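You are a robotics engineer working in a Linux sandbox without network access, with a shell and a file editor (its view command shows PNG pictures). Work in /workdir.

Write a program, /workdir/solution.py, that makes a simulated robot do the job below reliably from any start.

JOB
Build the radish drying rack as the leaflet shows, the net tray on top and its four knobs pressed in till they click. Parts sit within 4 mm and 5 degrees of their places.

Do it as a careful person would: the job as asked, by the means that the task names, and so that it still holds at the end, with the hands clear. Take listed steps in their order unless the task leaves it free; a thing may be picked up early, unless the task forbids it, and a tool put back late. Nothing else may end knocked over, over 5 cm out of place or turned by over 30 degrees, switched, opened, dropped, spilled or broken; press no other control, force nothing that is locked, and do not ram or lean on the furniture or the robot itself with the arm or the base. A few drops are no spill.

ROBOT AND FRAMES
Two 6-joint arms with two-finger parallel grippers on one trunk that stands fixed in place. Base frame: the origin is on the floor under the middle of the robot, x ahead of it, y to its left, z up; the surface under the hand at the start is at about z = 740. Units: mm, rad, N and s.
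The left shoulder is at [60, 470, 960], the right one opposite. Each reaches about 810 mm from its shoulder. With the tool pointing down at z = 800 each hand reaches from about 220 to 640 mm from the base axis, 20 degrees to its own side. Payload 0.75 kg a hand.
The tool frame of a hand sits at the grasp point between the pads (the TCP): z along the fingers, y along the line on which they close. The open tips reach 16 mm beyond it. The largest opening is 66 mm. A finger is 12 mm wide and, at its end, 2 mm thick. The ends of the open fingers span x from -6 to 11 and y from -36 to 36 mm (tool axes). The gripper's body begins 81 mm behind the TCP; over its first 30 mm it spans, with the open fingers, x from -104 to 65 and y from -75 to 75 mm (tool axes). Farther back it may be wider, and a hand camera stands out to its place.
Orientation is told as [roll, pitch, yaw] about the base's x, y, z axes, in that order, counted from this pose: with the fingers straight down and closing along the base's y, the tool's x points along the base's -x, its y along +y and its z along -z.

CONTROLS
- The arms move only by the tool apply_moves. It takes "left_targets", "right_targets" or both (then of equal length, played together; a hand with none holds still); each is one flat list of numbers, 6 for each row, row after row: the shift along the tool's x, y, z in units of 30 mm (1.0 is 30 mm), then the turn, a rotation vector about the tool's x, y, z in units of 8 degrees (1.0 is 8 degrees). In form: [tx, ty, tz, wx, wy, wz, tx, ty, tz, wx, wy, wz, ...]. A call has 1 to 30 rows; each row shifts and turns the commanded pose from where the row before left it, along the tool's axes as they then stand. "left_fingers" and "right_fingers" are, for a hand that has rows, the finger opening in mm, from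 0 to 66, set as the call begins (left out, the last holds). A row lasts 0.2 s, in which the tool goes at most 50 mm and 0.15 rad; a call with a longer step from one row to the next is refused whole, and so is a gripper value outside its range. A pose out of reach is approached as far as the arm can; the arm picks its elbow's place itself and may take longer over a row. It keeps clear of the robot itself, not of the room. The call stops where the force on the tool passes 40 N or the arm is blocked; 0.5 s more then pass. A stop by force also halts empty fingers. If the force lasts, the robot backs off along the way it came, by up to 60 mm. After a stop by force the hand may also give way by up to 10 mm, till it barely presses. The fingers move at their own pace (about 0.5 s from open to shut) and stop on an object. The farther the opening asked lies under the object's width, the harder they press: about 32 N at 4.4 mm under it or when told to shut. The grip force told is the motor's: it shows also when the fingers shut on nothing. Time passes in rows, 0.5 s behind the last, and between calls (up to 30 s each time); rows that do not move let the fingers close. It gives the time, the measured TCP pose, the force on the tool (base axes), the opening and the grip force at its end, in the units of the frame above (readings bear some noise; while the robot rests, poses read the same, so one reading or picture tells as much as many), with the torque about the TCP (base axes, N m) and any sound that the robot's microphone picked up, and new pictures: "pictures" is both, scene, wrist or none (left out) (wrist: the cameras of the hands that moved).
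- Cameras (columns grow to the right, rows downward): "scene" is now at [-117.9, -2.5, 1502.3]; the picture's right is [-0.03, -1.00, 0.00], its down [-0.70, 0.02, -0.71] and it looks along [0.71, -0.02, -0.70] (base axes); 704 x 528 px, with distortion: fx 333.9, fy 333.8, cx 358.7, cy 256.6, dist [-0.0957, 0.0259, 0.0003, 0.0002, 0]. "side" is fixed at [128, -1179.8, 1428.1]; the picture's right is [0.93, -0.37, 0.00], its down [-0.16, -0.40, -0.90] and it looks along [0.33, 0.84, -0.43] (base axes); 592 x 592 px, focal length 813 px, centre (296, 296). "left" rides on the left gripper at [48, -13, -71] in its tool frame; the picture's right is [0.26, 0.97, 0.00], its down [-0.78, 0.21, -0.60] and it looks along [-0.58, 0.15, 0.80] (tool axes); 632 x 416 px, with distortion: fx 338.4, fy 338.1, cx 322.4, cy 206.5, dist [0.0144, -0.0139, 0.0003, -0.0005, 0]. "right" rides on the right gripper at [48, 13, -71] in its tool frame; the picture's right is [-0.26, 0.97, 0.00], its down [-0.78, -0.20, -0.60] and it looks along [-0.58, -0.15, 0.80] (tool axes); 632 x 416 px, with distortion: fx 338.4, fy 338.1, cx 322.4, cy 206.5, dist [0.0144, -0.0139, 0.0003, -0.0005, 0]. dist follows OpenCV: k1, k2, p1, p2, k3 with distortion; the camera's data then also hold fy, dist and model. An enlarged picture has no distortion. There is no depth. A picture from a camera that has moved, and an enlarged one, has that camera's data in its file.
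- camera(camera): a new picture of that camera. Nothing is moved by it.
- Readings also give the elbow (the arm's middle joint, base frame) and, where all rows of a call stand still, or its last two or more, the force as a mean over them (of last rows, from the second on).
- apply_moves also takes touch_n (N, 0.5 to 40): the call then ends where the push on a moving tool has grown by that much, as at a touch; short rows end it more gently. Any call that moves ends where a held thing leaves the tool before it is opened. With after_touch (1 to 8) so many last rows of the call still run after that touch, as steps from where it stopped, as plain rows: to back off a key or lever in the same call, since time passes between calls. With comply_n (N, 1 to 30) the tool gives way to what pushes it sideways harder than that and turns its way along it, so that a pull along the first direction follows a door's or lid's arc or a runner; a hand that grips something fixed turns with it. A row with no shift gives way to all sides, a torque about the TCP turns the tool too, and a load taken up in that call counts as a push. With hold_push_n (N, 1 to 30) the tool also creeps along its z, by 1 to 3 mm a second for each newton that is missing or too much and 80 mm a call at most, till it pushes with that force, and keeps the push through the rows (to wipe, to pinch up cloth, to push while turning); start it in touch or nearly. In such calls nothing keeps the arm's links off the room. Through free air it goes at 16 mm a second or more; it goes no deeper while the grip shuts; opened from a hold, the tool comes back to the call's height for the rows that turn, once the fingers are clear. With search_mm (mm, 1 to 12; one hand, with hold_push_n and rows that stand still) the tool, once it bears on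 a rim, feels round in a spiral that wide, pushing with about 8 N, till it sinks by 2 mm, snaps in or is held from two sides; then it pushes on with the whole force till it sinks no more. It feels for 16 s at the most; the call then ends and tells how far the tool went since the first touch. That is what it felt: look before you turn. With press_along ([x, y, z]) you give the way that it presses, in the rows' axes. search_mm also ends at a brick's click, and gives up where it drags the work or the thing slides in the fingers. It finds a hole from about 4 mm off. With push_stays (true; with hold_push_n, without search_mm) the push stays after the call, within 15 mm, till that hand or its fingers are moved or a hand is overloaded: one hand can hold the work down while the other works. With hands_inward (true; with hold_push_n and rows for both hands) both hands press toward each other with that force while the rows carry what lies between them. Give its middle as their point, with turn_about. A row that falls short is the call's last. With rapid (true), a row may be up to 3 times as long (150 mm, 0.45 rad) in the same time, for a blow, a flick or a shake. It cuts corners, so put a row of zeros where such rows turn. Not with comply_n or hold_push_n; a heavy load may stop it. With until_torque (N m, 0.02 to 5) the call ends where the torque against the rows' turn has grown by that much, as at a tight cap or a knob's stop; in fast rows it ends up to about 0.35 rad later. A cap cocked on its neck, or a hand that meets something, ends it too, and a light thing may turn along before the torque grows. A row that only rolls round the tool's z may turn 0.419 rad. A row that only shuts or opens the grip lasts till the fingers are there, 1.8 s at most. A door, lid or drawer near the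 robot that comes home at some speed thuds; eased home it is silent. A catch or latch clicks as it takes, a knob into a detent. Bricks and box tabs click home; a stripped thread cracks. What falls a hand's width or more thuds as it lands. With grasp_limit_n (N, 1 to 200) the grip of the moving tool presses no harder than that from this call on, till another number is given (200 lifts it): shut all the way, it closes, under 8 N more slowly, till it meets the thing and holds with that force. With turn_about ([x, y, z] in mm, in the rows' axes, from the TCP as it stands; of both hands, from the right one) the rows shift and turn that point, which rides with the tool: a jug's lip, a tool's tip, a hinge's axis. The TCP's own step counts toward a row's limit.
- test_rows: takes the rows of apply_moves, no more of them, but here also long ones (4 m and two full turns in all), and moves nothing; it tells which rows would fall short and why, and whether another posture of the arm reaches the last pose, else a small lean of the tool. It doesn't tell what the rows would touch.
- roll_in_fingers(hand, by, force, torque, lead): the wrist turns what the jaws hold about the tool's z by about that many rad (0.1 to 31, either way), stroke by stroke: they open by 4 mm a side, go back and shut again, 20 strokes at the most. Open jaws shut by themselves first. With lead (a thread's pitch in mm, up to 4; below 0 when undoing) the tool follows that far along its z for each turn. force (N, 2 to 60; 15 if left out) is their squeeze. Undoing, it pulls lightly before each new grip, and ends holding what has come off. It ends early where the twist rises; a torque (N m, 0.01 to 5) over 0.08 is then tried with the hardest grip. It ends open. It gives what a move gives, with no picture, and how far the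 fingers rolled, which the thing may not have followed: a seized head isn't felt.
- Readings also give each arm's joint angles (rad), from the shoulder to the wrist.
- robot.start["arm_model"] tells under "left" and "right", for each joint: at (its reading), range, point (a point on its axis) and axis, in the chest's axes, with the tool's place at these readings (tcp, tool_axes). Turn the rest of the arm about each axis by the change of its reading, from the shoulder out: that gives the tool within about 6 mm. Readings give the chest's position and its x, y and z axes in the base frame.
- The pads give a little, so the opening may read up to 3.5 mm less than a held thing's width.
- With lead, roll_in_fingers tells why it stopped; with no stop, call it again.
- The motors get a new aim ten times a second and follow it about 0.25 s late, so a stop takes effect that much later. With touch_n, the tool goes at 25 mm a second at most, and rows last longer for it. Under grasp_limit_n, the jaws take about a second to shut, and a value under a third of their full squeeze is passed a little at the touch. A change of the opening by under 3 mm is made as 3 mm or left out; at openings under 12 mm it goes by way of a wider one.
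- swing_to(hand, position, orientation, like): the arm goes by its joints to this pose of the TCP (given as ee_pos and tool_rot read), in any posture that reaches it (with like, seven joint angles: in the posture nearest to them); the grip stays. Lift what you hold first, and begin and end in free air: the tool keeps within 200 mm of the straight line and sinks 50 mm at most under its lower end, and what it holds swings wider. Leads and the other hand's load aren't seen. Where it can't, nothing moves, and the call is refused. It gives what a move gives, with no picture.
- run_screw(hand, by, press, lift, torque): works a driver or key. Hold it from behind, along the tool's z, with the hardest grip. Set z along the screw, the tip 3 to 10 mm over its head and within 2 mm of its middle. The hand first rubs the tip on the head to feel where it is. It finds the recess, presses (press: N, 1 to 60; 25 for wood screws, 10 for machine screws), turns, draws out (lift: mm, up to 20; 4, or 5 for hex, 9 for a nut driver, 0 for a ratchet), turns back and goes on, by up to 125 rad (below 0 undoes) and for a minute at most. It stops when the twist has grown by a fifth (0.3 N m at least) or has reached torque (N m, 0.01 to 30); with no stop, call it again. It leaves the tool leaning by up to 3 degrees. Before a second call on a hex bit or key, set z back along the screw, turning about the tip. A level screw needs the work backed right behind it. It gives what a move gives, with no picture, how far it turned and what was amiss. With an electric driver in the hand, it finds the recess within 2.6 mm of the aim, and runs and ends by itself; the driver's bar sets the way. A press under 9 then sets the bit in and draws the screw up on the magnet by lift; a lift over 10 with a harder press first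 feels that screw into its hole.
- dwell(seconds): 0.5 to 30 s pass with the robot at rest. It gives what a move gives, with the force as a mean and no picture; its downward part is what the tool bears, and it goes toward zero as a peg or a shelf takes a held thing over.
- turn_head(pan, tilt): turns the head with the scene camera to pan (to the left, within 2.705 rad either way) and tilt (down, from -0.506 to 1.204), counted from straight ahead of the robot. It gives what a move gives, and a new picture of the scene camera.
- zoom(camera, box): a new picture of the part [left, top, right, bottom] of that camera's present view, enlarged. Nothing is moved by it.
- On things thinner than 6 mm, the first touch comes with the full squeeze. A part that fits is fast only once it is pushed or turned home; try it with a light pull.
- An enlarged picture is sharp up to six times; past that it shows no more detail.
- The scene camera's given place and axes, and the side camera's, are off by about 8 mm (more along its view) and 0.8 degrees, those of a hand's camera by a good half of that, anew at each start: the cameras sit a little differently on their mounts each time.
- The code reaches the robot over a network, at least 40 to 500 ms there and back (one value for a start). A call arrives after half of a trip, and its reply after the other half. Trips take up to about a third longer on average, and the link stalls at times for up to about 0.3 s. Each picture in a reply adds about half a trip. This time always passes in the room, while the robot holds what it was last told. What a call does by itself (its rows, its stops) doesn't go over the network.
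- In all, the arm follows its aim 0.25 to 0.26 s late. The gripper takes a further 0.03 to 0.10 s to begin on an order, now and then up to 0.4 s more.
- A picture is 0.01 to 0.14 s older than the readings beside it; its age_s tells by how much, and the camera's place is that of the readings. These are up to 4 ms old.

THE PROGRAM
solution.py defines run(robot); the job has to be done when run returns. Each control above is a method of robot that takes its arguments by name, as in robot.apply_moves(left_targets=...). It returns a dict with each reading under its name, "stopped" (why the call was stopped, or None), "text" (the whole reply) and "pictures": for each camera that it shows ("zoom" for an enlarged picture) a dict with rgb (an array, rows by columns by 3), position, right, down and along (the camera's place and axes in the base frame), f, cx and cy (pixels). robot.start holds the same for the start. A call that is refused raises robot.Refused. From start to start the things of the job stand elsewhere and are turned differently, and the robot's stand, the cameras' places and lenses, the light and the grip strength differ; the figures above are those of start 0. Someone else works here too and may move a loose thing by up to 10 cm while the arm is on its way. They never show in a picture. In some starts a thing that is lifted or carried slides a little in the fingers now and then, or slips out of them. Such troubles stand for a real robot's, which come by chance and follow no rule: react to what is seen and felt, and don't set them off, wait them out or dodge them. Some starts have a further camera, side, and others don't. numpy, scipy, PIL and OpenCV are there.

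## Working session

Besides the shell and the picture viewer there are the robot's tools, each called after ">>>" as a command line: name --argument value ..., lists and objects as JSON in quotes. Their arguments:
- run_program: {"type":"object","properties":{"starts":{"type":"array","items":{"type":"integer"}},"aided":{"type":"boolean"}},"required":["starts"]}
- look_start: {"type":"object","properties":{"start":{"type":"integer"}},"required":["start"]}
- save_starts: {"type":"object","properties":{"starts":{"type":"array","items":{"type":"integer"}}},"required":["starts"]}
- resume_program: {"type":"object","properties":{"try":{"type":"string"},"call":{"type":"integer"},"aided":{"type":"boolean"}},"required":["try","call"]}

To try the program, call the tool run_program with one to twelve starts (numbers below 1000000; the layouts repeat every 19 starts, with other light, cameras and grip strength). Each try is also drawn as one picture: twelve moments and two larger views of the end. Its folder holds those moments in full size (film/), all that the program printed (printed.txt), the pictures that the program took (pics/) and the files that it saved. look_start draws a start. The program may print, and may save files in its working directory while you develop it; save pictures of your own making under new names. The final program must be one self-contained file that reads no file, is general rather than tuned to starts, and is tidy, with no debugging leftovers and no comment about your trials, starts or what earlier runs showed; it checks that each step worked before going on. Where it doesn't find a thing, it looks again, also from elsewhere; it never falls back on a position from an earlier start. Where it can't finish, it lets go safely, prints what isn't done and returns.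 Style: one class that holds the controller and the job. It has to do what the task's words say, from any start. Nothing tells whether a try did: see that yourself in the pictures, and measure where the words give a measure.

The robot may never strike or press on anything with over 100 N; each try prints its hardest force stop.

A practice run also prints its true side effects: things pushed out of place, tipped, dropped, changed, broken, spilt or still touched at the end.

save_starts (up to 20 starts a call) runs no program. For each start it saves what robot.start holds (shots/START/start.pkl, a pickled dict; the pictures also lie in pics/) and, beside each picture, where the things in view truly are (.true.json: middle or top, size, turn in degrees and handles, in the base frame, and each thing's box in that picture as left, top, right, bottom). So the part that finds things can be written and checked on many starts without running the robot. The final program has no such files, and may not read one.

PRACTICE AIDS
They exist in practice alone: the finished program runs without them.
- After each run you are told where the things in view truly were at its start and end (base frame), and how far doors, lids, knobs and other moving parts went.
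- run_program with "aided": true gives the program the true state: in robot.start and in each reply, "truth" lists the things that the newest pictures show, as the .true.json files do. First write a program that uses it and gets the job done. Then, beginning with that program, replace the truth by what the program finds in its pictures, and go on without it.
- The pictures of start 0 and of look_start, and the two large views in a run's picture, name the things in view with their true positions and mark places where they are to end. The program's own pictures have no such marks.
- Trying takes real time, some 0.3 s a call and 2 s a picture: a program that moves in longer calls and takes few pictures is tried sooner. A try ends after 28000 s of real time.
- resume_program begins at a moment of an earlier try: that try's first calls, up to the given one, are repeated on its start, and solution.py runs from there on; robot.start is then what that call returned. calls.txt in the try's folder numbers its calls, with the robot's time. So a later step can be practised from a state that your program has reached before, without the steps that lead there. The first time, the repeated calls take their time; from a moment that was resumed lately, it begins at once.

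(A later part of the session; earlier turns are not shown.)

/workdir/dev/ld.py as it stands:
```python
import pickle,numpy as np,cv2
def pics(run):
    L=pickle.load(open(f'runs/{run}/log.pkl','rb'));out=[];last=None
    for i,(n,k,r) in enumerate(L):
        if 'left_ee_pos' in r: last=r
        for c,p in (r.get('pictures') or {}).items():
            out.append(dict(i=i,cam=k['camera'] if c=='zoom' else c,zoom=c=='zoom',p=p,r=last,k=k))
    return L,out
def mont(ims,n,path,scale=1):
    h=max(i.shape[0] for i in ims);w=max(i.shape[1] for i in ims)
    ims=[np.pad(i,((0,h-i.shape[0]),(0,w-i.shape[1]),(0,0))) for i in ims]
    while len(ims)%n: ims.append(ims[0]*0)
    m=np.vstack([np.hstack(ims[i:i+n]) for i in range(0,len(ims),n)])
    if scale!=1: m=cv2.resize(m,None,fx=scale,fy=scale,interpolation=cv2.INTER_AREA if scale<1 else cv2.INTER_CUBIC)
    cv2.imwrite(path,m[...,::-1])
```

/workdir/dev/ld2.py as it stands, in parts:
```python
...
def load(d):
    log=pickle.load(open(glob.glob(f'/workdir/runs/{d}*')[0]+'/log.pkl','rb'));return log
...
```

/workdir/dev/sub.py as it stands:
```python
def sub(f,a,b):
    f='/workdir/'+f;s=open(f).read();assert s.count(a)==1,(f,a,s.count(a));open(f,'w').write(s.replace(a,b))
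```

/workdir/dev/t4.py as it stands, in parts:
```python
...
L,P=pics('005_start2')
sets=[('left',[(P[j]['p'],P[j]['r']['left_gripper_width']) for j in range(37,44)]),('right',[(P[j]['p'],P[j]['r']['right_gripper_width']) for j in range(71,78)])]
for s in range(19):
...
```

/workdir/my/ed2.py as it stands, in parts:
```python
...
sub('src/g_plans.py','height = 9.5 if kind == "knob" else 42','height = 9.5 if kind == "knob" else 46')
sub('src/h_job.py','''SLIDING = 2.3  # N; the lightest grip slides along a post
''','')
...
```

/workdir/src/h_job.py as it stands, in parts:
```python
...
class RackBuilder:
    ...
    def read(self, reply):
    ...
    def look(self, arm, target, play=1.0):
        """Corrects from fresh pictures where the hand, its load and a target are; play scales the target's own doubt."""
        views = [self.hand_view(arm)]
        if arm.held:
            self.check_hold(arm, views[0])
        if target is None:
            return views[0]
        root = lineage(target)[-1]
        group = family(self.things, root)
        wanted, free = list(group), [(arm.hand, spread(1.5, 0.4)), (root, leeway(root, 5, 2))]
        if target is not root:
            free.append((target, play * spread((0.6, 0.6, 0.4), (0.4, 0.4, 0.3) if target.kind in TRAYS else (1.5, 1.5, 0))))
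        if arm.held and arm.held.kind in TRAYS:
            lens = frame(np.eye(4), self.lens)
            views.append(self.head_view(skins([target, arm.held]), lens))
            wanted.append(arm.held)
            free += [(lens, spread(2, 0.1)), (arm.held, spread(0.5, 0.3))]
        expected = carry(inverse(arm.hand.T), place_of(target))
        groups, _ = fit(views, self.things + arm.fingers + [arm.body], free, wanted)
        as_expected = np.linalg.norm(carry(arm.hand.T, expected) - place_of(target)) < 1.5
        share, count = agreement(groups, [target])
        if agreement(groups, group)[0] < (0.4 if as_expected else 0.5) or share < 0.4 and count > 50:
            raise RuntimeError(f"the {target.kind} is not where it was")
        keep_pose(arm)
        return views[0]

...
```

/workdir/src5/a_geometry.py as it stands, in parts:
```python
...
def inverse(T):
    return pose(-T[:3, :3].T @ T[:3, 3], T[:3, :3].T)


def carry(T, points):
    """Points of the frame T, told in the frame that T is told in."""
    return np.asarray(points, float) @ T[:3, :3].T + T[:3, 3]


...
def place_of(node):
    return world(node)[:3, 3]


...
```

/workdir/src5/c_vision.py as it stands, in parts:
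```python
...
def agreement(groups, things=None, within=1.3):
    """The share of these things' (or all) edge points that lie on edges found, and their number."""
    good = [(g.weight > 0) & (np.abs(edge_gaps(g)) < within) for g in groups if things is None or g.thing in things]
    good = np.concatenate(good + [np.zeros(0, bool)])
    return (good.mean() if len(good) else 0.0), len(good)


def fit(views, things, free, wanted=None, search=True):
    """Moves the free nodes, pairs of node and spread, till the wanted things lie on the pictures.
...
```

View /workdir/runs/071_start111/film.png

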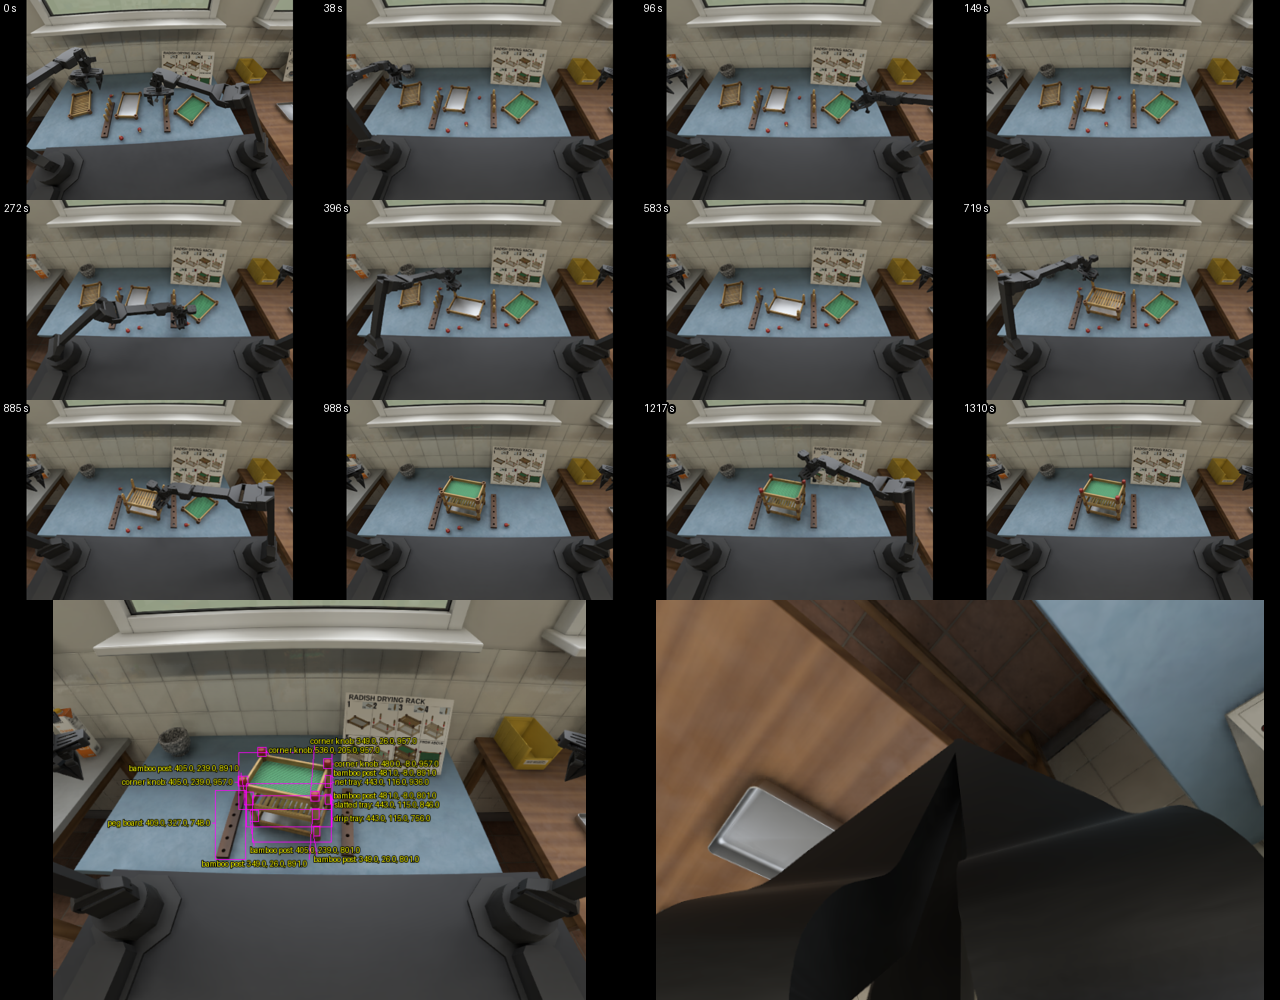

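```bash
cd /workdir; grep -c . runs/071_*/dbg.txt | tr '\n' ' '; echo; grep -E "HEARD|NO ROOM|PUT BACK|NOT SEATED|lower False" runs/071_*/dbg.txt | grep -v "snap" | cut -c1-170; echo; grep -h LEAN runs/071_*/dbg.txt | awk '{print $4,$6}' | sort | uniq -c | awk '{printf "%s:%s/%s ",$2,$3,$1}'
```

```text
runs/071_start101/dbg.txt:378 runs/071_start103/dbg.txt:384 runs/071_start104/dbg.txt:413 runs/071_start105/dbg.txt:398 runs/071_start106/dbg.txt:376 runs/071_start107/dbg.txt:391 runs/071_start108/dbg.txt:415 runs/071_start109/dbg.txt:394 runs/071_start110/dbg.txt:452 runs/071_start111/dbg.txt:403 runs/071_start112/dbg.txt:369 runs/071_start114/dbg.txt:450 
runs/071_start101/dbg.txt:[218 485s]   lower False -1.3 -2.2 12.0 -0.9 1.0 0.3
runs/071_start103/dbg.txt:[90 282s]   lower False -1.3 0.8 13.4 0.1 0.9 0.4
runs/071_start103/dbg.txt:[104 298s]   lower False -1.6 0.8 12.2 -0.7 -1.6 -0.1
runs/071_start103/dbg.txt:[189 419s]   lower False 1.5 0.9 16.1 0.2 -0.7 0.4
runs/071_start103/dbg.txt:[286 571s]   lower False 1.5 2.0 13.5 0.1 -0.6 -0.0
runs/071_start104/dbg.txt:[335 682s]   lower False -3.0 1.4 10.4 0.1 0.9 0.1
runs/071_start104/dbg.txt:[420 797s]   lower False -1.2 -1.4 13.2 -0.5 1.1 0.3
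runs/071_start104/dbg.txt:[737 1323s]   lower False -0.1 1.6 11.1 1.1 0.3 -0.3
runs/071_start105/dbg.txt:[572 1062s] HEARD thud
runs/071_start107/dbg.txt:[252 498s]   lower False -2.8 -1.1 14.2 -0.7 0.8 0.3
runs/071_start107/dbg.txt:[428 738s]   lower False -0.9 2.2 18.5 0.2 -0.3 0.1
runs/071_start108/dbg.txt:[186 493s]   lower False -1.6 0.5 13.4 0.0 0.9 0.1
runs/071_start108/dbg.txt:[301 659s]   lower False -3.2 0.5 13.3 0.2 0.3 -0.2
runs/071_start108/dbg.txt:[550 1054s] HEARD thud
runs/071_start110/dbg.txt:[231 552s]   lower False 1.7 -1.0 14.1 0.1 0.2 -0.2
runs/071_start110/dbg.txt:[281 612s]   lower False 0.9 0.2 13.7 0.1 0.0 0.1
runs/071_start110/dbg.txt:[296 628s]   lower False -1.4 -0.1 11.6 0.3 -1.4 -0.0
runs/071_start110/dbg.txt:[309 642s]   lower False -1.6 -0.5 12.0 0.4 -1.7 -0.2
runs/071_start110/dbg.txt:[367 732s]   lower False -1.8 -0.7 13.0 -0.2 0.8 -0.5
runs/071_start110/dbg.txt:[391 756s]   lower False 2.0 -0.0 2.8 0.5 -1.2 -0.5
runs/071_start110/dbg.txt:[449 842s]   lower False -0.4 1.5 12.9 0.3 0.7 -0.3
runs/071_start110/dbg.txt:[533 960s]   lower False 0.9 -1.2 12.6 0.1 0.8 -1.2
runs/071_start111/dbg.txt:[438 813s]   lower False -0.2 1.1 14.3 -0.4 0.2 0.3
runs/071_start111/dbg.txt:[534 949s]   lower False 1.3 1.4 11.0 -0.2 -0.2 -0.3
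runs/071_start114/dbg.txt:[194 561s]   lower False 0.1 1.7 11.3 0.0 0.5 0.1
runs/071_start114/dbg.txt:[396 888s]   lower False -2.1 1.0 11.5 0.3 0.9 -0.4
runs/071_start114/dbg.txt:[409 904s]   lower False -1.2 2.7 13.5 0.2 0.6 -0.2
runs/071_start114/dbg.txt:[529 1099s]   lower False 1.7 1.2 14.2 -0.3 -0.2 0.0

0.0:t0/2 0.1:t0/6 0.2:t0/23 0.3:t0/11 0.4:t0/16 0.4:t1/1 0.5:t0/10 0.5:t1/1 0.6:t0/10 0.7:t0/5 0.7:t1/1 0.8:t0/5 0.8:t1/2 1.0:t0/1 1.0:t1/2 1.1:t1/2 1.4:t1/1 1.5:t1/2 
```

```bash
cd /workdir; cat my/t5.py; for x in 108:550 105:572 111:279 111:296 104:575 108:139 110:50 114:611 103:260 107:284; do s=${x%:*}; n=${x#*:}; echo "== $x"; awk -v n=$n '{c=substr($1,2)+0; if (c>=n-3 && c<=n+7) print}' runs/071_start$s/dbg.txt | cut -c1-260; done
```

```text
import pickle,sys,glob
import numpy as np
D=glob.glob(f'/workdir/runs/{sys.argv[1]}*')[0];L=pickle.load(open(D+'/log.pkl','rb'))
a,b=int(sys.argv[2]),int(sys.argv[3]);last=None
for i in range(a,b+1):
    n,k,r=L[i];T=r.get('truth')
    if not T: continue
    row=[f"{t['name'][-4:]} {t['centre'][0]:.0f},{t['centre'][1]:.0f},{t['centre'][2]:.0f} t{t['tilt']} y{t['yaw']:.0f}" if 'yaw' in t else str(t) for t in T if 'post' in t['name'] or 'slat' in t['name'] or 'drip' in t['name']]
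    ch=[x for x in row if not last or x not in last]
    print(i,r.get('t'),{kk:v for kk,v in k.items() if 'targets' not in kk},r.get('heard') or '',' | '.join(ch));last=row
== 108:550
[547 1050s]   look r slatted tray rel 1.0 1.4 0.2 moved 0.6 0.8 -0.0 a=0.96/227 all=0.80/1289  hold -0.0 -0.0 -0.0 -0.2 0.0 0.0 a=0.56/453
[549 1053s]     settle z=204.0 n=2 off 0.6 -0.9 0.5 F 0.6 0.5 -0.2
[550 1054s] HEARD thud
[553 1058s]     square n=4 off 0.4 -0.1 -0.3
[556 1061s]     glide n=3 from -2.0 -1.0 22.7 to -0.3 -0.2 15.3 F 2.6 4.1 0.3
== 105:572
[569 1050s]     lift n=3 -0.2 0.2 24.2 F 1.2 -1.1 -1.8
[570 1051s]   hold l 0.8 0.1 -1.3 -0.0 0.1 -0.3 a=0.86/125
[572 1062s] HEARD thud
[572 1062s] !!! the knob slipped out of the left hand < send<drive<travel<leave<leave<move<move
[578 1070s] survey {} drip tray 461,-6,-0; board 416,-259,0; board 518,189,-0; knob 298,77,12; knob 291,-104,12; knob 350,70,12 built 12
[578 1070s] MOVE knob 298.2 77.3 751.7 -> 394.0 104.5 954.3 left cost 4.2 tilt-in-hand 78
== 111:279
[277 575s]     lift n=3 0.6 0.5 24.4 F 4.2 0.4 -3.3
[278 576s]   hold l -0.3 -0.2 -0.2 0.9 -0.2 0.3 a=0.94/417
[279 578s] !!! the slatted tray slipped out of the left hand < send<drive<travel<leave<leave<move<move
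[285 584s] survey {} net tray 443,-272,0; slatted tray 568,557,-0; drip tray 440,115,0; board 409,327,0; board 418,-80,0; knob 258,223,12; knob 294,-163,12; knob 274,139,12; knob 628,339,12 built 5
[285 584s] MOVE slatted tray 568.4 557.3 740.0 -> 439.8 114.7 830.0 left cost 0.8 tilt-in-hand 0
== 111:296
[294 606s]     lift n=3 -0.9 0.1 23.0 F 0.5 0.3 -3.4
[295 607s]   hold l -0.3 -0.2 0.1 0.3 -0.2 0.2 a=0.94/396
[296 610s] !!! the slatted tray slipped out of the left hand < send<drive<travel<leave<leave<move<move
[302 616s] survey {} net tray 443,-272,0; slatted tray 571,506,-0; drip tray 440,115,0; board 409,327,0; board 418,-80,0; knob 258,223,12; knob 294,-163,12; knob 274,139,12; knob 627,339,12 built 5
[302 616s] MOVE slatted tray 571.5 505.6 740.0 -> 439.8 114.8 830.0 left cost 1.3 tilt-in-hand 0
== 104:575
[572 1034s]     lift n=3 0.1 -0.1 30.2 F -3.1 1.9 -1.3
[572 1034s]   pressed F 14.0
[572 1034s] MOVE knob 328.2 190.3 751.6 -> 371.1 132.5 954.7 left cost 4.7 tilt-in-hand 102
[575 1046s]   look l knob rel -0.2 0.2 -0.0 moved 0.0 0.0 0.0 a=0.00/90 all=0.00/90 
[575 1046s] !!! the knob is not where it was < look<look<seize<seize<move<move<fill_corner
[581 1059s] survey {} drip tray 442,23,0; board 433,-161,0; board 491,277,-0; knob 429,-579,12; knob 283,118,12; knob 406,205,12 built 12
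[581 1059s] MOVE knob 283.4 118.5 751.6 -> 373.3 132.0 954.3 left cost 3.9 tilt-in-hand 57
== 108:139
[136 371s]     glide n=7 from -0.3 1.5 25.5 to -0.9 0.1 0.9 F -0.2 -0.7 7.1
[136 371s]   lower True -0.6 -0.7 1.4 -0.2 -0.1 0.2
[139 376s]   look r knob rel -1.3 0.9 0.2 moved -1.0 0.6 0.6 a=0.18/116 all=0.18/116 
[139 376s] !!! the knob is not where it was < look<look<leave<leave<move<move<lay_aside
[144 382s] survey {} net tray 487,-203,0; slatted tray 513,599,0; drip tray 582,165,-0; board 431,395,-0; board 443,-20,0; knob 347,738,12; knob 324,-112,12; knob 450,-473,12; knob 330,-201,12 built 1
[144 382s] BASE 582.1 164.6 740.0 70
== 110:50
[48 151s] survey {} net tray 523,-489,0; slatted tray 535,297,0; drip tray 556,-123,0; board 426,-265,0; board 511,97,-0; knob 364,-76,12; knob 306,-30,12; knob 331,23,12; knob 395,-131,12 built 1
[48 151s] MOVE knob 364.3 -76.4 751.7 -> 310.0 -160.0 751.6 right cost 0.9 tilt-in-hand 90
[50 183s]   look r knob rel -0.1 -0.3 0.0 moved 0.0 0.0 0.0 a=0.00/89 all=0.00/89 
[50 183s] !!! the knob is not where it was < look<look<seize<seize<move<move<lay_aside
[55 191s] survey {} net tray 523,-489,0; slatted tray 535,297,-0; drip tray 556,-123,-0; board 426,-265,0; board 511,97,-0; knob 314,24,12; knob 355,22,12; knob 306,-30,12; knob 397,-131,12 built 1
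[55 191s] MOVE knob 355.4 22.5 751.6 -> 350.0 200.0 751.6 left cost 3.2 tilt-in-hand 102
== 114:611
[608 1223s] survey {} drip tray 457,71,0; board 515,-118,-0; board 552,336,0; knob 291,65,12; knob 332,223,12; knob 310,-167,12; knob 291,140,12 built 11
[608 1223s] MOVE knob 331.8 223.0 751.6 -> 512.5 188.4 954.3 left cost 4.0 tilt-in-hand 57
[611 1240s]   look l knob rel 0.1 -0.2 0.1 moved 0.0 0.0 0.0 a=0.00/80 all=0.00/80 
[611 1240s] !!! the knob is not where it was < look<look<seize<seize<move<move<fill_corner
[617 1249s] survey {} drip tray 457,71,0; board 515,-118,-0; board 552,336,0; knob 291,65,12; knob 310,-168,12; knob 400,242,12; knob 291,140,12 built 11
[617 1249s] MOVE knob 291.4 139.7 751.6 -> 512.5 188.4 954.3 left cost 4.6 tilt-in-hand 45
== 103:260
[258 505s] survey {} net tray 435,-365,0; slatted tray 619,447,0; drip tray 450,84,0; board 471,284,0; board 482,-109,-0; knob 305,183,12; knob 297,353,12; knob 341,-202,12; knob 462,-184,12 built 5
[258 505s] MOVE slatted tray 619.0 447.0 740.0 -> 449.9 84.0 830.0 left cost 0.9 tilt-in-hand 0
[260 520s]   look l slatted tray rel 1.3 -0.2 0.2 moved 1.4 -0.3 -0.0 a=0.34/637 all=0.34/637 
[260 520s] !!! the slatted tray is not where it was < look<look<seize<seize<move<move<stack
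[265 526s] survey {} net tray 435,-365,-0; slatted tray 573,393,0; drip tray 450,84,0; board 471,284,0; board 482,-109,-0; knob 305,183,12; knob 298,353,12; knob 462,-184,12; knob 341,-202,12 built 5
[265 526s] MOVE slatted tray 573.4 393.4 740.0 -> 449.9 84.0 830.0 left cost 1.3 tilt-in-hand 0
[267 541s]   look l slatted tray rel 0.1 -0.2 0.2 moved 0.0 -0.2 0.0 a=1.00/470 all=1.00/470 
[267 541s]     square n=0 off 0.1 -0.3 0.0
== 107:284
[282 531s] survey {} net tray 505,-443,0; slatted tray 493,455,-0; drip tray 483,9,0; board 479,200,0; board 510,-180,0; knob 309,-118,12; knob 308,-209,12; knob 340,-273,12; knob 659,234,12 built 5
[282 531s] MOVE slatted tray 493.3 455.1 740.0 -> 482.7 8.9 830.0 left cost 1.1 tilt-in-hand 0
[284 543s]   look l slatted tray rel 7.3 6.5 -0.2 moved 6.5 5.8 0.0 a=0.42/536 all=0.42/536 
[284 543s] !!! the slatted tray is not where it was < look<look<seize<seize<move<move<stack
[290 549s] survey {} net tray 505,-443,0; slatted tray 583,500,0; drip tray 483,9,0; board 479,200,0; board 510,-180,-0; knob 309,-118,12; knob 308,-209,12; knob 340,-273,12; knob 659,234,12 built 5
[290 549s] MOVE slatted tray 583.2 500.4 740.0 -> 482.6 8.9 830.0 left cost 1.1 tilt-in-hand 0
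```

```bash
cd /workdir; grep -E "MOVE knob|survey|BASE|site|!!!|HEARD thud" runs/071_start108/dbg.txt | cut -c1-230; echo; awk '{c=substr($1,2)+0; if (c>=543 && c<=575) print}' runs/071_start108/dbg.txt | cut -c1-200; echo; grep -E "MOVE knob|survey|!!!|HEARD thud" runs/071_start105/dbg.txt | tail -14| cut -c1-230
```

```text
[10 16s] survey {} net tray 487,-203,0; slatted tray 513,599,-0; drip tray 582,165,0; board 443,-20,0; board 431,395,0; knob 324,-112,12; knob 348,58,12; knob 320,268,12; knob 397,122,12 built 1
[48 159s] survey {} net tray 487,-203,0; slatted tray 513,599,-0; drip tray 582,165,0; board 431,395,-0; board 443,-20,0; knob 324,-112,12; knob 348,58,12; knob 320,268,12; knob 397,122,12 built 1
[48 159s] MOVE knob 347.8 57.9 751.7 -> 330.0 -200.0 751.6 right cost 6.0 tilt-in-hand 90
[77 226s] MOVE knob 320.5 268.0 751.6 -> 350.0 740.0 751.6 left cost 0.9 tilt-in-hand 90
[106 297s] MOVE knob 396.8 122.0 751.6 -> 450.0 -480.0 751.6 right cost 6.6 tilt-in-hand 90
[139 376s] !!! the knob is not where it was < look<look<leave<leave<move<move<lay_aside
[144 382s] survey {} net tray 487,-203,0; slatted tray 513,599,0; drip tray 582,165,-0; board 431,395,-0; board 443,-20,0; knob 347,738,12; knob 324,-112,12; knob 450,-473,12; knob 330,-201,12 built 1
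[144 382s] BASE 582.1 164.6 740.0 70
[157 441s]   site 440.0 160.0 740.0 90 got 440.1 160.5 740.0 90
[162 448s] survey {} net tray 487,-203,0; slatted tray 513,599,-0; drip tray 444,157,0; board 431,395,-0; board 443,-20,0; knob 347,738,12; knob 324,-112,12; knob 450,-473,12; knob 330,-200,12 built 1
[332 700s] survey {} net tray 487,-203,0; slatted tray 513,599,-0; drip tray 444,157,0; board 432,395,0; board 442,-17,0; knob 347,738,12; knob 324,-112,12; knob 450,-473,12; knob 330,-200,12 built 5
[375 773s] survey {} net tray 487,-203,0; drip tray 444,157,0; board 432,395,0; board 442,-17,0; knob 347,738,12; knob 324,-112,12; knob 330,-200,12; knob 450,-473,12 built 6
[531 1010s] survey {} net tray 487,-203,0; drip tray 444,156,0; board 442,-17,-0; board 433,395,0; knob 347,738,12; knob 324,-112,12; knob 450,-473,12; knob 330,-200,12 built 10
[550 1054s] HEARD thud
[576 1088s] survey {} drip tray 443,156,0; board 442,-17,-0; board 433,395,0; knob 347,738,12; knob 324,-112,12; knob 450,-473,12; knob 330,-201,12 built 11
[576 1088s] MOVE knob 347.1 738.2 751.6 -> 509.8 266.5 954.3 left cost 2.6 tilt-in-hand 90
[623 1172s] MOVE knob 330.0 -200.5 751.6 -> 506.6 48.2 954.1 right cost 2.9 tilt-in-hand 90
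[671 1258s] MOVE knob 449.6 -472.9 751.6 -> 368.6 49.8 954.8 right cost 2.8 tilt-in-hand 90
[720 1346s] MOVE knob 323.9 -112.4 751.6 -> 290.0 -140.0 751.6 right cost 1.0 tilt-in-hand 90
[748 1396s] MOVE knob 297.1 -139.5 751.6 -> 369.7 269.4 954.6 left cost 2.7 tilt-in-hand 65
[800 1492s] survey {} drip tray 443,156,0; board 442,-17,-0; board 433,395,-0 built 15

[543 1040s]     lift n=3 1.5 -2.1 23.9 F 1.3 0.5 -3.1
[544 1040s]   hold r -0.4 1.0 0.2 -0.3 0.2 -0.4 a=0.56/441
[547 1050s]   look r slatted tray rel 1.0 1.4 0.2 moved 0.6 0.8 -0.0 a=0.96/227 all=0.80/1289  hold -0.0 -0.0 -0.0 -0.2 0.0 0.0 a=0.56/453
[549 1053s]     settle z=204.0 n=2 off 0.6 -0.9 0.5 F 0.6 0.5 -0.2
[550 1054s] HEARD thud
[553 1058s]     square n=4 off 0.4 -0.1 -0.3
[556 1061s]     glide n=3 from -2.0 -1.0 22.7 to -0.3 -0.2 15.3 F 2.6 4.1 0.3
[558 1062s]   look r slatted tray rel -1.6 -2.1 0.2 moved -2.1 -1.7 -0.0 a=0.94/235 all=0.77/1298  hold -0.5 -0.1 -0.6 0.1 0.5 -0.1 a=0.56/445
[560 1066s]     glide n=2 from 1.5 1.5 15.6 to 0.7 -0.4 10.6 F 2.7 5.2 -1.0
[563 1069s]     glide n=3 from 0.7 -0.4 10.6 to 0.6 -0.9 4.5 F 4.0 5.0 -1.4
[566 1072s]     glide n=3 from 0.6 -0.9 4.5 to 0.5 0.1 1.3 F 3.0 4.0 -0.7
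[567 1074s]     bear net tray went -0.7 0.1 -2.2 F 4.2 5.4 3.2 t1 z938 sway 0000 -> t0 z936 sway 0000
[567 1074s]   lower True 0.1 -0.0 0.0 0.2 -0.2 -0.3
[570 1078s]   look r net tray rel 1.1 0.8 0.8 moved 0.4 0.5 0.2 a=0.79/345 all=0.78/381 
[570 1078s]   left OK -0.3 -0.1 90.2 tilt 0.3

[275 606s] survey {} net tray 476,-499,0; slatted tray 444,405,0; drip tray 460,-6,-0; board 415,-260,-0; board 518,189,0; knob 311,159,12; knob 298,77,12; knob 389,253,12; knob 291,-104,12 built 5
[320 677s] survey {} net tray 476,-499,0; drip tray 460,-6,0; board 415,-260,-0; board 518,189,0; knob 311,159,12; knob 298,77,12; knob 291,-104,12; knob 389,253,12 built 6
[466 884s] survey {} net tray 476,-499,0; drip tray 460,-6,0; board 416,-259,0; board 518,189,-0; knob 298,77,12; knob 311,159,12; knob 291,-104,12; knob 389,253,12 built 10
[511 954s] survey {} drip tray 460,-6,0; board 416,-259,0; board 518,189,-0; knob 298,77,12; knob 311,159,12; knob 389,253,12; knob 291,-104,12 built 11
[511 954s] MOVE knob 389.1 253.1 751.6 -> 529.8 102.9 954.3 left cost 2.7 tilt-in-hand 90
[558 1032s] MOVE knob 311.1 159.0 751.6 -> 394.4 105.1 954.6 left cost 3.6 tilt-in-hand 90
[572 1062s] HEARD thud
[572 1062s] !!! the knob slipped out of the left hand < send<drive<travel<leave<leave<move<move
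[578 1070s] survey {} drip tray 461,-6,-0; board 416,-259,0; board 518,189,-0; knob 298,77,12; knob 291,-104,12; knob 350,70,12 built 12
[578 1070s] MOVE knob 298.2 77.3 751.7 -> 394.0 104.5 954.3 left cost 4.2 tilt-in-hand 78
[629 1155s] MOVE knob 291.2 -103.7 751.6 -> 528.3 -116.0 954.8 right cost 3.2 tilt-in-hand 90
[678 1239s] MOVE knob 352.4 70.5 751.7 -> 450.0 380.0 751.6 left cost 7.5 tilt-in-hand 99
[707 1294s] MOVE knob 448.9 379.4 752.0 -> 391.7 -113.6 954.5 left cost 2.9 tilt-in-hand 78
[763 1388s] survey {} drip tray 460,-6,0; board 416,-259,0; board 518,189,-0 built 15
```

```bash
cd /workdir; cat > my/ag2.py <<'E'
import glob,re,sys,collections,numpy as np
D=collections.defaultdict(list)
for f in sorted(glob.glob('runs/07*/dbg.txt')):
    L=open(f).read().split('\n')
    for i,l in enumerate(L):
        m=re.search(r'\[(\d+) .*look (\w) (.*) rel (.*) moved (.*) a=([\d.]+)/(\d+) all=([\d.]+)/(\d+)( +hold)?',l)
        if m:
            a,n,al,na=float(m[6]),int(m[7]),float(m[8]),int(m[9])
            D[(m[3],bool(m[10]),'alone' if n==na else 'group')].append((al,a,na,f.split('/')[1]+':'+m[1],m[4]))
for k,v in sorted(D.items()):
    v.sort();print(k,len(v),'med',np.median([x[0] for x in v]),' | '.join(f'{x[0]} {x[3][9:]} ({x[4]})' for x in v[:7]))
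E
python my/ag2.py
```

```text
('board', True, 'alone') 4 med 0.815 0.77 100:217 (0.1 0.6 0.4) | 0.78 100:222 (-0.0 0.0 0.1) | 0.85 100:208 (0.2 0.0 -0.0) | 1.0 100:202 (-0.5 1.4 0.3)
('drip tray', False, 'alone') 21 med 0.98 0.0 105:108 (0.0 -0.1 0.0) | 0.0 106:105 (-0.2 -0.2 -0.1) | 0.92 101:111 (-0.5 -0.3 1.3) | 0.93 109:171 (-0.9 -1.2 0.0) | 0.94 99:113 (-1.9 0.9 0.2) | 0.94 97:110 (-2.3 0.5 0.4) | 0.97 104:110 (-0.5 1.2 -0.1)
('drip tray', True, 'alone') 145 med 0.92 0.01 100:193 (0.6 -0.1 0.4) | 0.82 106:146 (-0.4 0.0 0.4) | 0.82 108:198 (0.3 -0.2 0.2) | 0.82 110:222 (0.6 -1.2 0.5) | 0.84 110:320 (-0.3 -0.0 -0.0) | 0.85 110:229 (-0.2 -0.1 0.4) | 0.85 108:191 (-0.4 -0.2 -0.4)
('drip tray', True, 'group') 76 med 0.89 0.76 107:206 (2.6 -1.5 1.0) | 0.79 108:313 (0.3 -0.5 0.1) | 0.81 108:306 (-0.6 0.1 -2.2) | 0.81 108:293 (0.2 1.1 -1.8) | 0.81 108:299 (0.3 -0.3 0.6) | 0.81 109:345 (-1.6 -1.1 -0.1) | 0.82 99:305 (-0.8 1.4 1.5)
('knob', False, 'alone') 174 med 0.93 0.0 114:611 (0.1 -0.2 0.1) | 0.0 110:50 (-0.1 -0.3 0.0) | 0.0 104:575 (-0.2 0.2 -0.0) | 0.18 108:139 (-1.3 0.9 0.2) | 0.62 100:628 (-0.7 -1.8 0.6) | 0.65 105:682 (0.3 -0.0 1.2) | 0.68 114:620 (-0.6 -1.4 1.2)
('knob', False, 'group') 144 med 0.78 0.49 99:759 (-0.6 -0.9 -0.5) | 0.64 108:709 (-7.7 4.7 -1.4) | 0.66 107:677 (1.4 0.4 0.1) | 0.67 94:754 (1.1 -1.3 1.1) | 0.67 102:606 (0.6 0.2 -0.3) | 0.67 102:553 (-0.0 -0.4 -0.3) | 0.67 106:692 (-0.5 -0.2 -0.7)
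('net tray', False, 'alone') 19 med 0.99 0.94 103:464 (-0.3 0.6 0.2) | 0.95 114:565 (0.2 -0.0 -0.3) | 0.95 104:480 (0.5 0.4 0.0) | 0.95 112:459 (0.5 -0.4 0.4) | 0.96 109:520 (-0.8 -0.5 -0.0) | 0.97 104:515 (0.0 0.4 0.1) | 0.97 100:587 (-0.2 0.2 -0.5)
('net tray', False, 'group') 17 med 0.9 0.78 108:570 (1.1 0.8 0.8) | 0.78 103:497 (0.7 0.0 -1.1) | 0.79 107:530 (-0.7 0.1 -0.2) | 0.85 111:563 (0.8 1.7 0.4) | 0.87 102:511 (0.0 0.4 -1.2) | 0.89 97:525 (0.6 0.1 -3.3) | 0.9 99:550 (0.4 0.2 -0.6)
('net tray', True, 'alone') 4 med 0.75 0.51 99:739 (1.0 1.9 0.3) | 0.68 106:627 (0.5 -0.0 0.0) | 0.82 106:622 (0.2 -1.7 -0.0) | 0.85 114:634 (-0.8 1.3 -0.1)
('net tray', True, 'group') 146 med 0.71 0.49 97:600 (0.1 0.0 0.4) | 0.54 96:627 (0.1 -0.1 0.3) | 0.54 96:621 (0.1 -0.6 1.1) | 0.55 99:747 (-0.0 0.2 0.5) | 0.56 96:727 (0.6 -0.2 0.2) | 0.56 96:719 (-1.4 0.2 0.4) | 0.57 94:793 (0.1 -0.2 -0.2)
('post', False, 'group') 290 med 0.87 0.7 99:469 (-0.4 -0.1 0.8) | 0.71 97:413 (-1.4 0.1 0.5) | 0.72 112:349 (0.6 -0.3 -0.1) | 0.73 107:489 (0.6 0.3 0.1) | 0.73 110:509 (-0.1 -1.3 -0.0) | 0.73 100:359 (0.1 -0.8 0.5) | 0.74 100:258 (-0.7 1.3 0.1)
('slatted tray', False, 'alone') 23 med 0.95 0.31 102:277 (4.7 1.8 0.5) | 0.34 103:260 (1.3 -0.2 0.2) | 0.42 107:284 (7.3 6.5 -0.2) | 0.64 106:277 (-1.1 0.3 0.1) | 0.83 94:286 (-1.5 -0.7 -0.4) | 0.87 110:344 (0.4 0.4 -0.5) | 0.88 112:272 (0.7 -0.4 0.4)
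('slatted tray', False, 'group') 18 med 0.95 0.85 106:312 (0.8 -2.7 -0.0) | 0.9 110:419 (0.0 -0.7 -0.0) | 0.91 112:309 (0.4 0.1 -1.0) | 0.92 102:320 (0.4 0.2 -0.6) | 0.94 100:431 (-1.0 0.8 -1.9) | 0.94 104:305 (-0.4 -0.7 -1.4) | 0.95 105:314 (-0.2 -0.4 -1.4)
('slatted tray', True, 'alone') 14 med 0.875 0.8 111:365 (0.2 -0.2 1.1) | 0.83 111:358 (0.7 1.4 0.6) | 0.84 99:443 (-0.4 -0.0 0.4) | 0.86 114:495 (0.1 -0.0 0.3) | 0.86 94:520 (0.2 -0.3 -0.1) | 0.86 110:545 (-0.2 -0.1 0.3) | 0.87 110:524 (-1.2 -0.8 0.5)
('slatted tray', True, 'group') 202 med 0.85 0.67 99:456 (-0.1 -0.3 -0.1) | 0.69 112:329 (0.4 0.6 1.4) | 0.7 112:335 (-0.1 0.0 0.6) | 0.73 108:424 (-1.0 2.4 -1.7) | 0.74 99:449 (-0.3 0.1 1.2) | 0.75 99:501 (-0.4 0.3 -0.1) | 0.76 108:432 (1.2 -0.8 1.0)
```

```bash
cd /workdir; python - <<'E'
import sys;sys.path.insert(0,'dev')
from sub import sub
sub('src/h_job.py','''        expected = carry(inverse(arm.hand.T), place_of(target))
        groups, _ = fit(views, self.things + arm.fingers + [arm.body], free, wanted)
        as_expected = np.linalg.norm(carry(arm.hand.T, expected) - place_of(target)) < 1.5
        share, count = agreement(groups, [target])
        if agreement(groups, group)[0] < (0.4 if as_expected else 0.5) or share < 0.4 and count > 50:
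''','''        groups, _ = fit(views, self.things + arm.fingers + [arm.body], free, wanted)
        share, count = agreement(groups, [target])
        if agreement(groups, group)[0] < (0.42 if group[1:] else 0.55) or share < 0.4 and count > 50:
''')
import pickle,numpy as np
L=pickle.load(open('runs/071_start108/log.pkl','rb'))
for i in range(545,560):
    n,k,r=L[i]
    if 't' not in r: continue
    T=r.get('truth') or []
    print(i,n,r['t'],r.get('heard'),np.round(r['right_ee_pos'],1),r['right_gripper_width'],r['right_ft_force'],len(k.get('right_targets',[]))//6,[ (t['name'][:4],np.round(t['centre']).tolist(),t['tilt']) for t in T if 'net' in t['name'] or ('post' in t['name'] and t['centre'][2]>850)])
E
```

```text
545 apply_moves 1048.5 None [379.7 114.6 980.9] 7.4 [5.6, 5.9, -0.3] 30 [('net ', [445.0, 175.0, 960.0], 0), ('bamb', [515.0, 286.0, 891.0], 0), ('bamb', [518.0, 67.0, 891.0], 0), ('bamb', [379.0, 284.0, 891.0], 0), ('bamb', [382.0, 64.0, 891.0], 0)]
546 apply_moves 1049.5 None [379.7 114.6 981.2] 7.4 [3.8, 6.3, -1.0] 1 [('net ', [445.0, 175.0, 961.0], 0), ('bamb', [515.0, 286.0, 891.0], 0), ('bamb', [518.0, 67.0, 891.0], 0), ('bamb', [379.0, 284.0, 891.0], 0), ('bamb', [382.0, 64.0, 891.0], 0)]
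548 apply_moves 1052.1 None [383.4 113.2 978.6] 7.4 [2.7, 3.3, -1.0] 1 [('net ', [448.0, 174.0, 960.0], 0), ('bamb', [515.0, 286.0, 891.0], 0), ('bamb', [518.0, 67.0, 891.0], 0), ('bamb', [379.0, 284.0, 891.0], 0), ('bamb', [382.0, 64.0, 891.0], 0)]
549 apply_moves 1053.1 None [384.1 113.  978.6] 7.4 [0.6, 0.5, -0.2] 1 [('net ', [449.0, 175.0, 960.0], 1), ('bamb', [515.0, 286.0, 891.0], 0), ('bamb', [518.0, 67.0, 891.0], 0), ('bamb', [379.0, 284.0, 891.0], 0), ('bamb', [382.0, 64.0, 891.0], 0)]
550 apply_moves 1054.3 thud [384.9 115.2 967.1] 7.6 [-1.7, -2.0, -0.5] 2 [('net ', [450.0, 176.0, 948.0], 1), ('bamb', [512.0, 287.0, 891.0], 1), ('bamb', [518.0, 66.0, 891.0], 2), ('bamb', [377.0, 283.0, 891.0], 1), ('bamb', [384.0, 63.0, 891.0], 2)]
551 apply_moves 1055.5 None [381.7 114.1 970.2] 7.4 [1.3, 1.3, 0.5] 2 [('net ', [446.0, 176.0, 950.0], 1), ('bamb', [512.0, 286.0, 891.0], 0), ('bamb', [518.0, 67.0, 891.0], 0), ('bamb', [376.0, 283.0, 891.0], 0), ('bamb', [382.0, 63.0, 891.0], 0)]
552 apply_moves 1056.8 None [384.2 115.  980.8] 7.4 [-3.7, -3.3, -2.5] 2 [('net ', [449.0, 176.0, 962.0], 0), ('bamb', [512.0, 286.0, 891.0], 0), ('bamb', [518.0, 67.0, 891.0], 0), ('bamb', [376.0, 283.0, 891.0], 0), ('bamb', [382.0, 63.0, 891.0], 0)]
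553 apply_moves 1058.0 None [381.4 113.1 978.6] 7.4 [-3.5, -4.3, -1.4] 2 [('net ', [446.0, 175.0, 959.0], 0), ('bamb', [512.0, 286.0, 891.0], 0), ('bamb', [518.0, 67.0, 891.0], 0), ('bamb', [376.0, 283.0, 891.0], 0), ('bamb', [382.0, 63.0, 891.0], 0)]
554 apply_moves 1059.0 None [384.1 116.1 982. ] 7.4 [-3.8, -5.4, -1.4] 1 [('net ', [449.0, 178.0, 963.0], 0), ('bamb', [512.0, 286.0, 891.0], 0), ('bamb', [518.0, 67.0, 891.0], 0), ('bamb', [376.0, 283.0, 891.0], 0), ('bamb', [382.0, 63.0, 891.0], 0)]
555 apply_moves 1060.0 None [383.9 114.6 975.4] 7.4 [2.3, 2.4, -0.4] 1 [('net ', [449.0, 177.0, 956.0], 0), ('bamb', [512.0, 286.0, 891.0], 0), ('bamb', [518.0, 67.0, 891.0], 0), ('bamb', [376.0, 283.0, 891.0], 0), ('bamb', [382.0, 63.0, 891.0], 0)]
556 apply_moves 1061.0 None [383.5 113.8 971.4] 7.4 [2.6, 4.1, 0.3] 1 [('net ', [448.0, 176.0, 952.0], 1), ('bamb', [512.0, 286.0, 891.0], 0), ('bamb', [518.0, 67.0, 891.0], 0), ('bamb', [376.0, 283.0, 891.0], 0), ('bamb', [382.0, 63.0, 891.0], 0)]
557 apply_moves 1062.0 None [383.5 113.8 971.3] 7.4 [1.8, 2.4, -0.8] 1 [('net ', [448.0, 176.0, 952.0], 1), ('bamb', [512.0, 286.0, 891.0], 0), ('bamb', [518.0, 67.0, 891.0], 0), ('bamb', [376.0, 283.0, 891.0], 0), ('bamb', [382.0, 63.0, 891.0], 0)]
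559 apply_moves 1064.7 None [383.6 113.6 971.1] 7.4 [1.9, 1.7, -2.0] 1 [('net ', [448.0, 176.0, 951.0], 1), ('bamb', [512.0, 286.0, 891.0], 0), ('bamb', [518.0, 67.0, 891.0], 0), ('bamb', [376.0, 283.0, 891.0], 0), ('bamb', [382.0, 63.0, 891.0], 0)]
```

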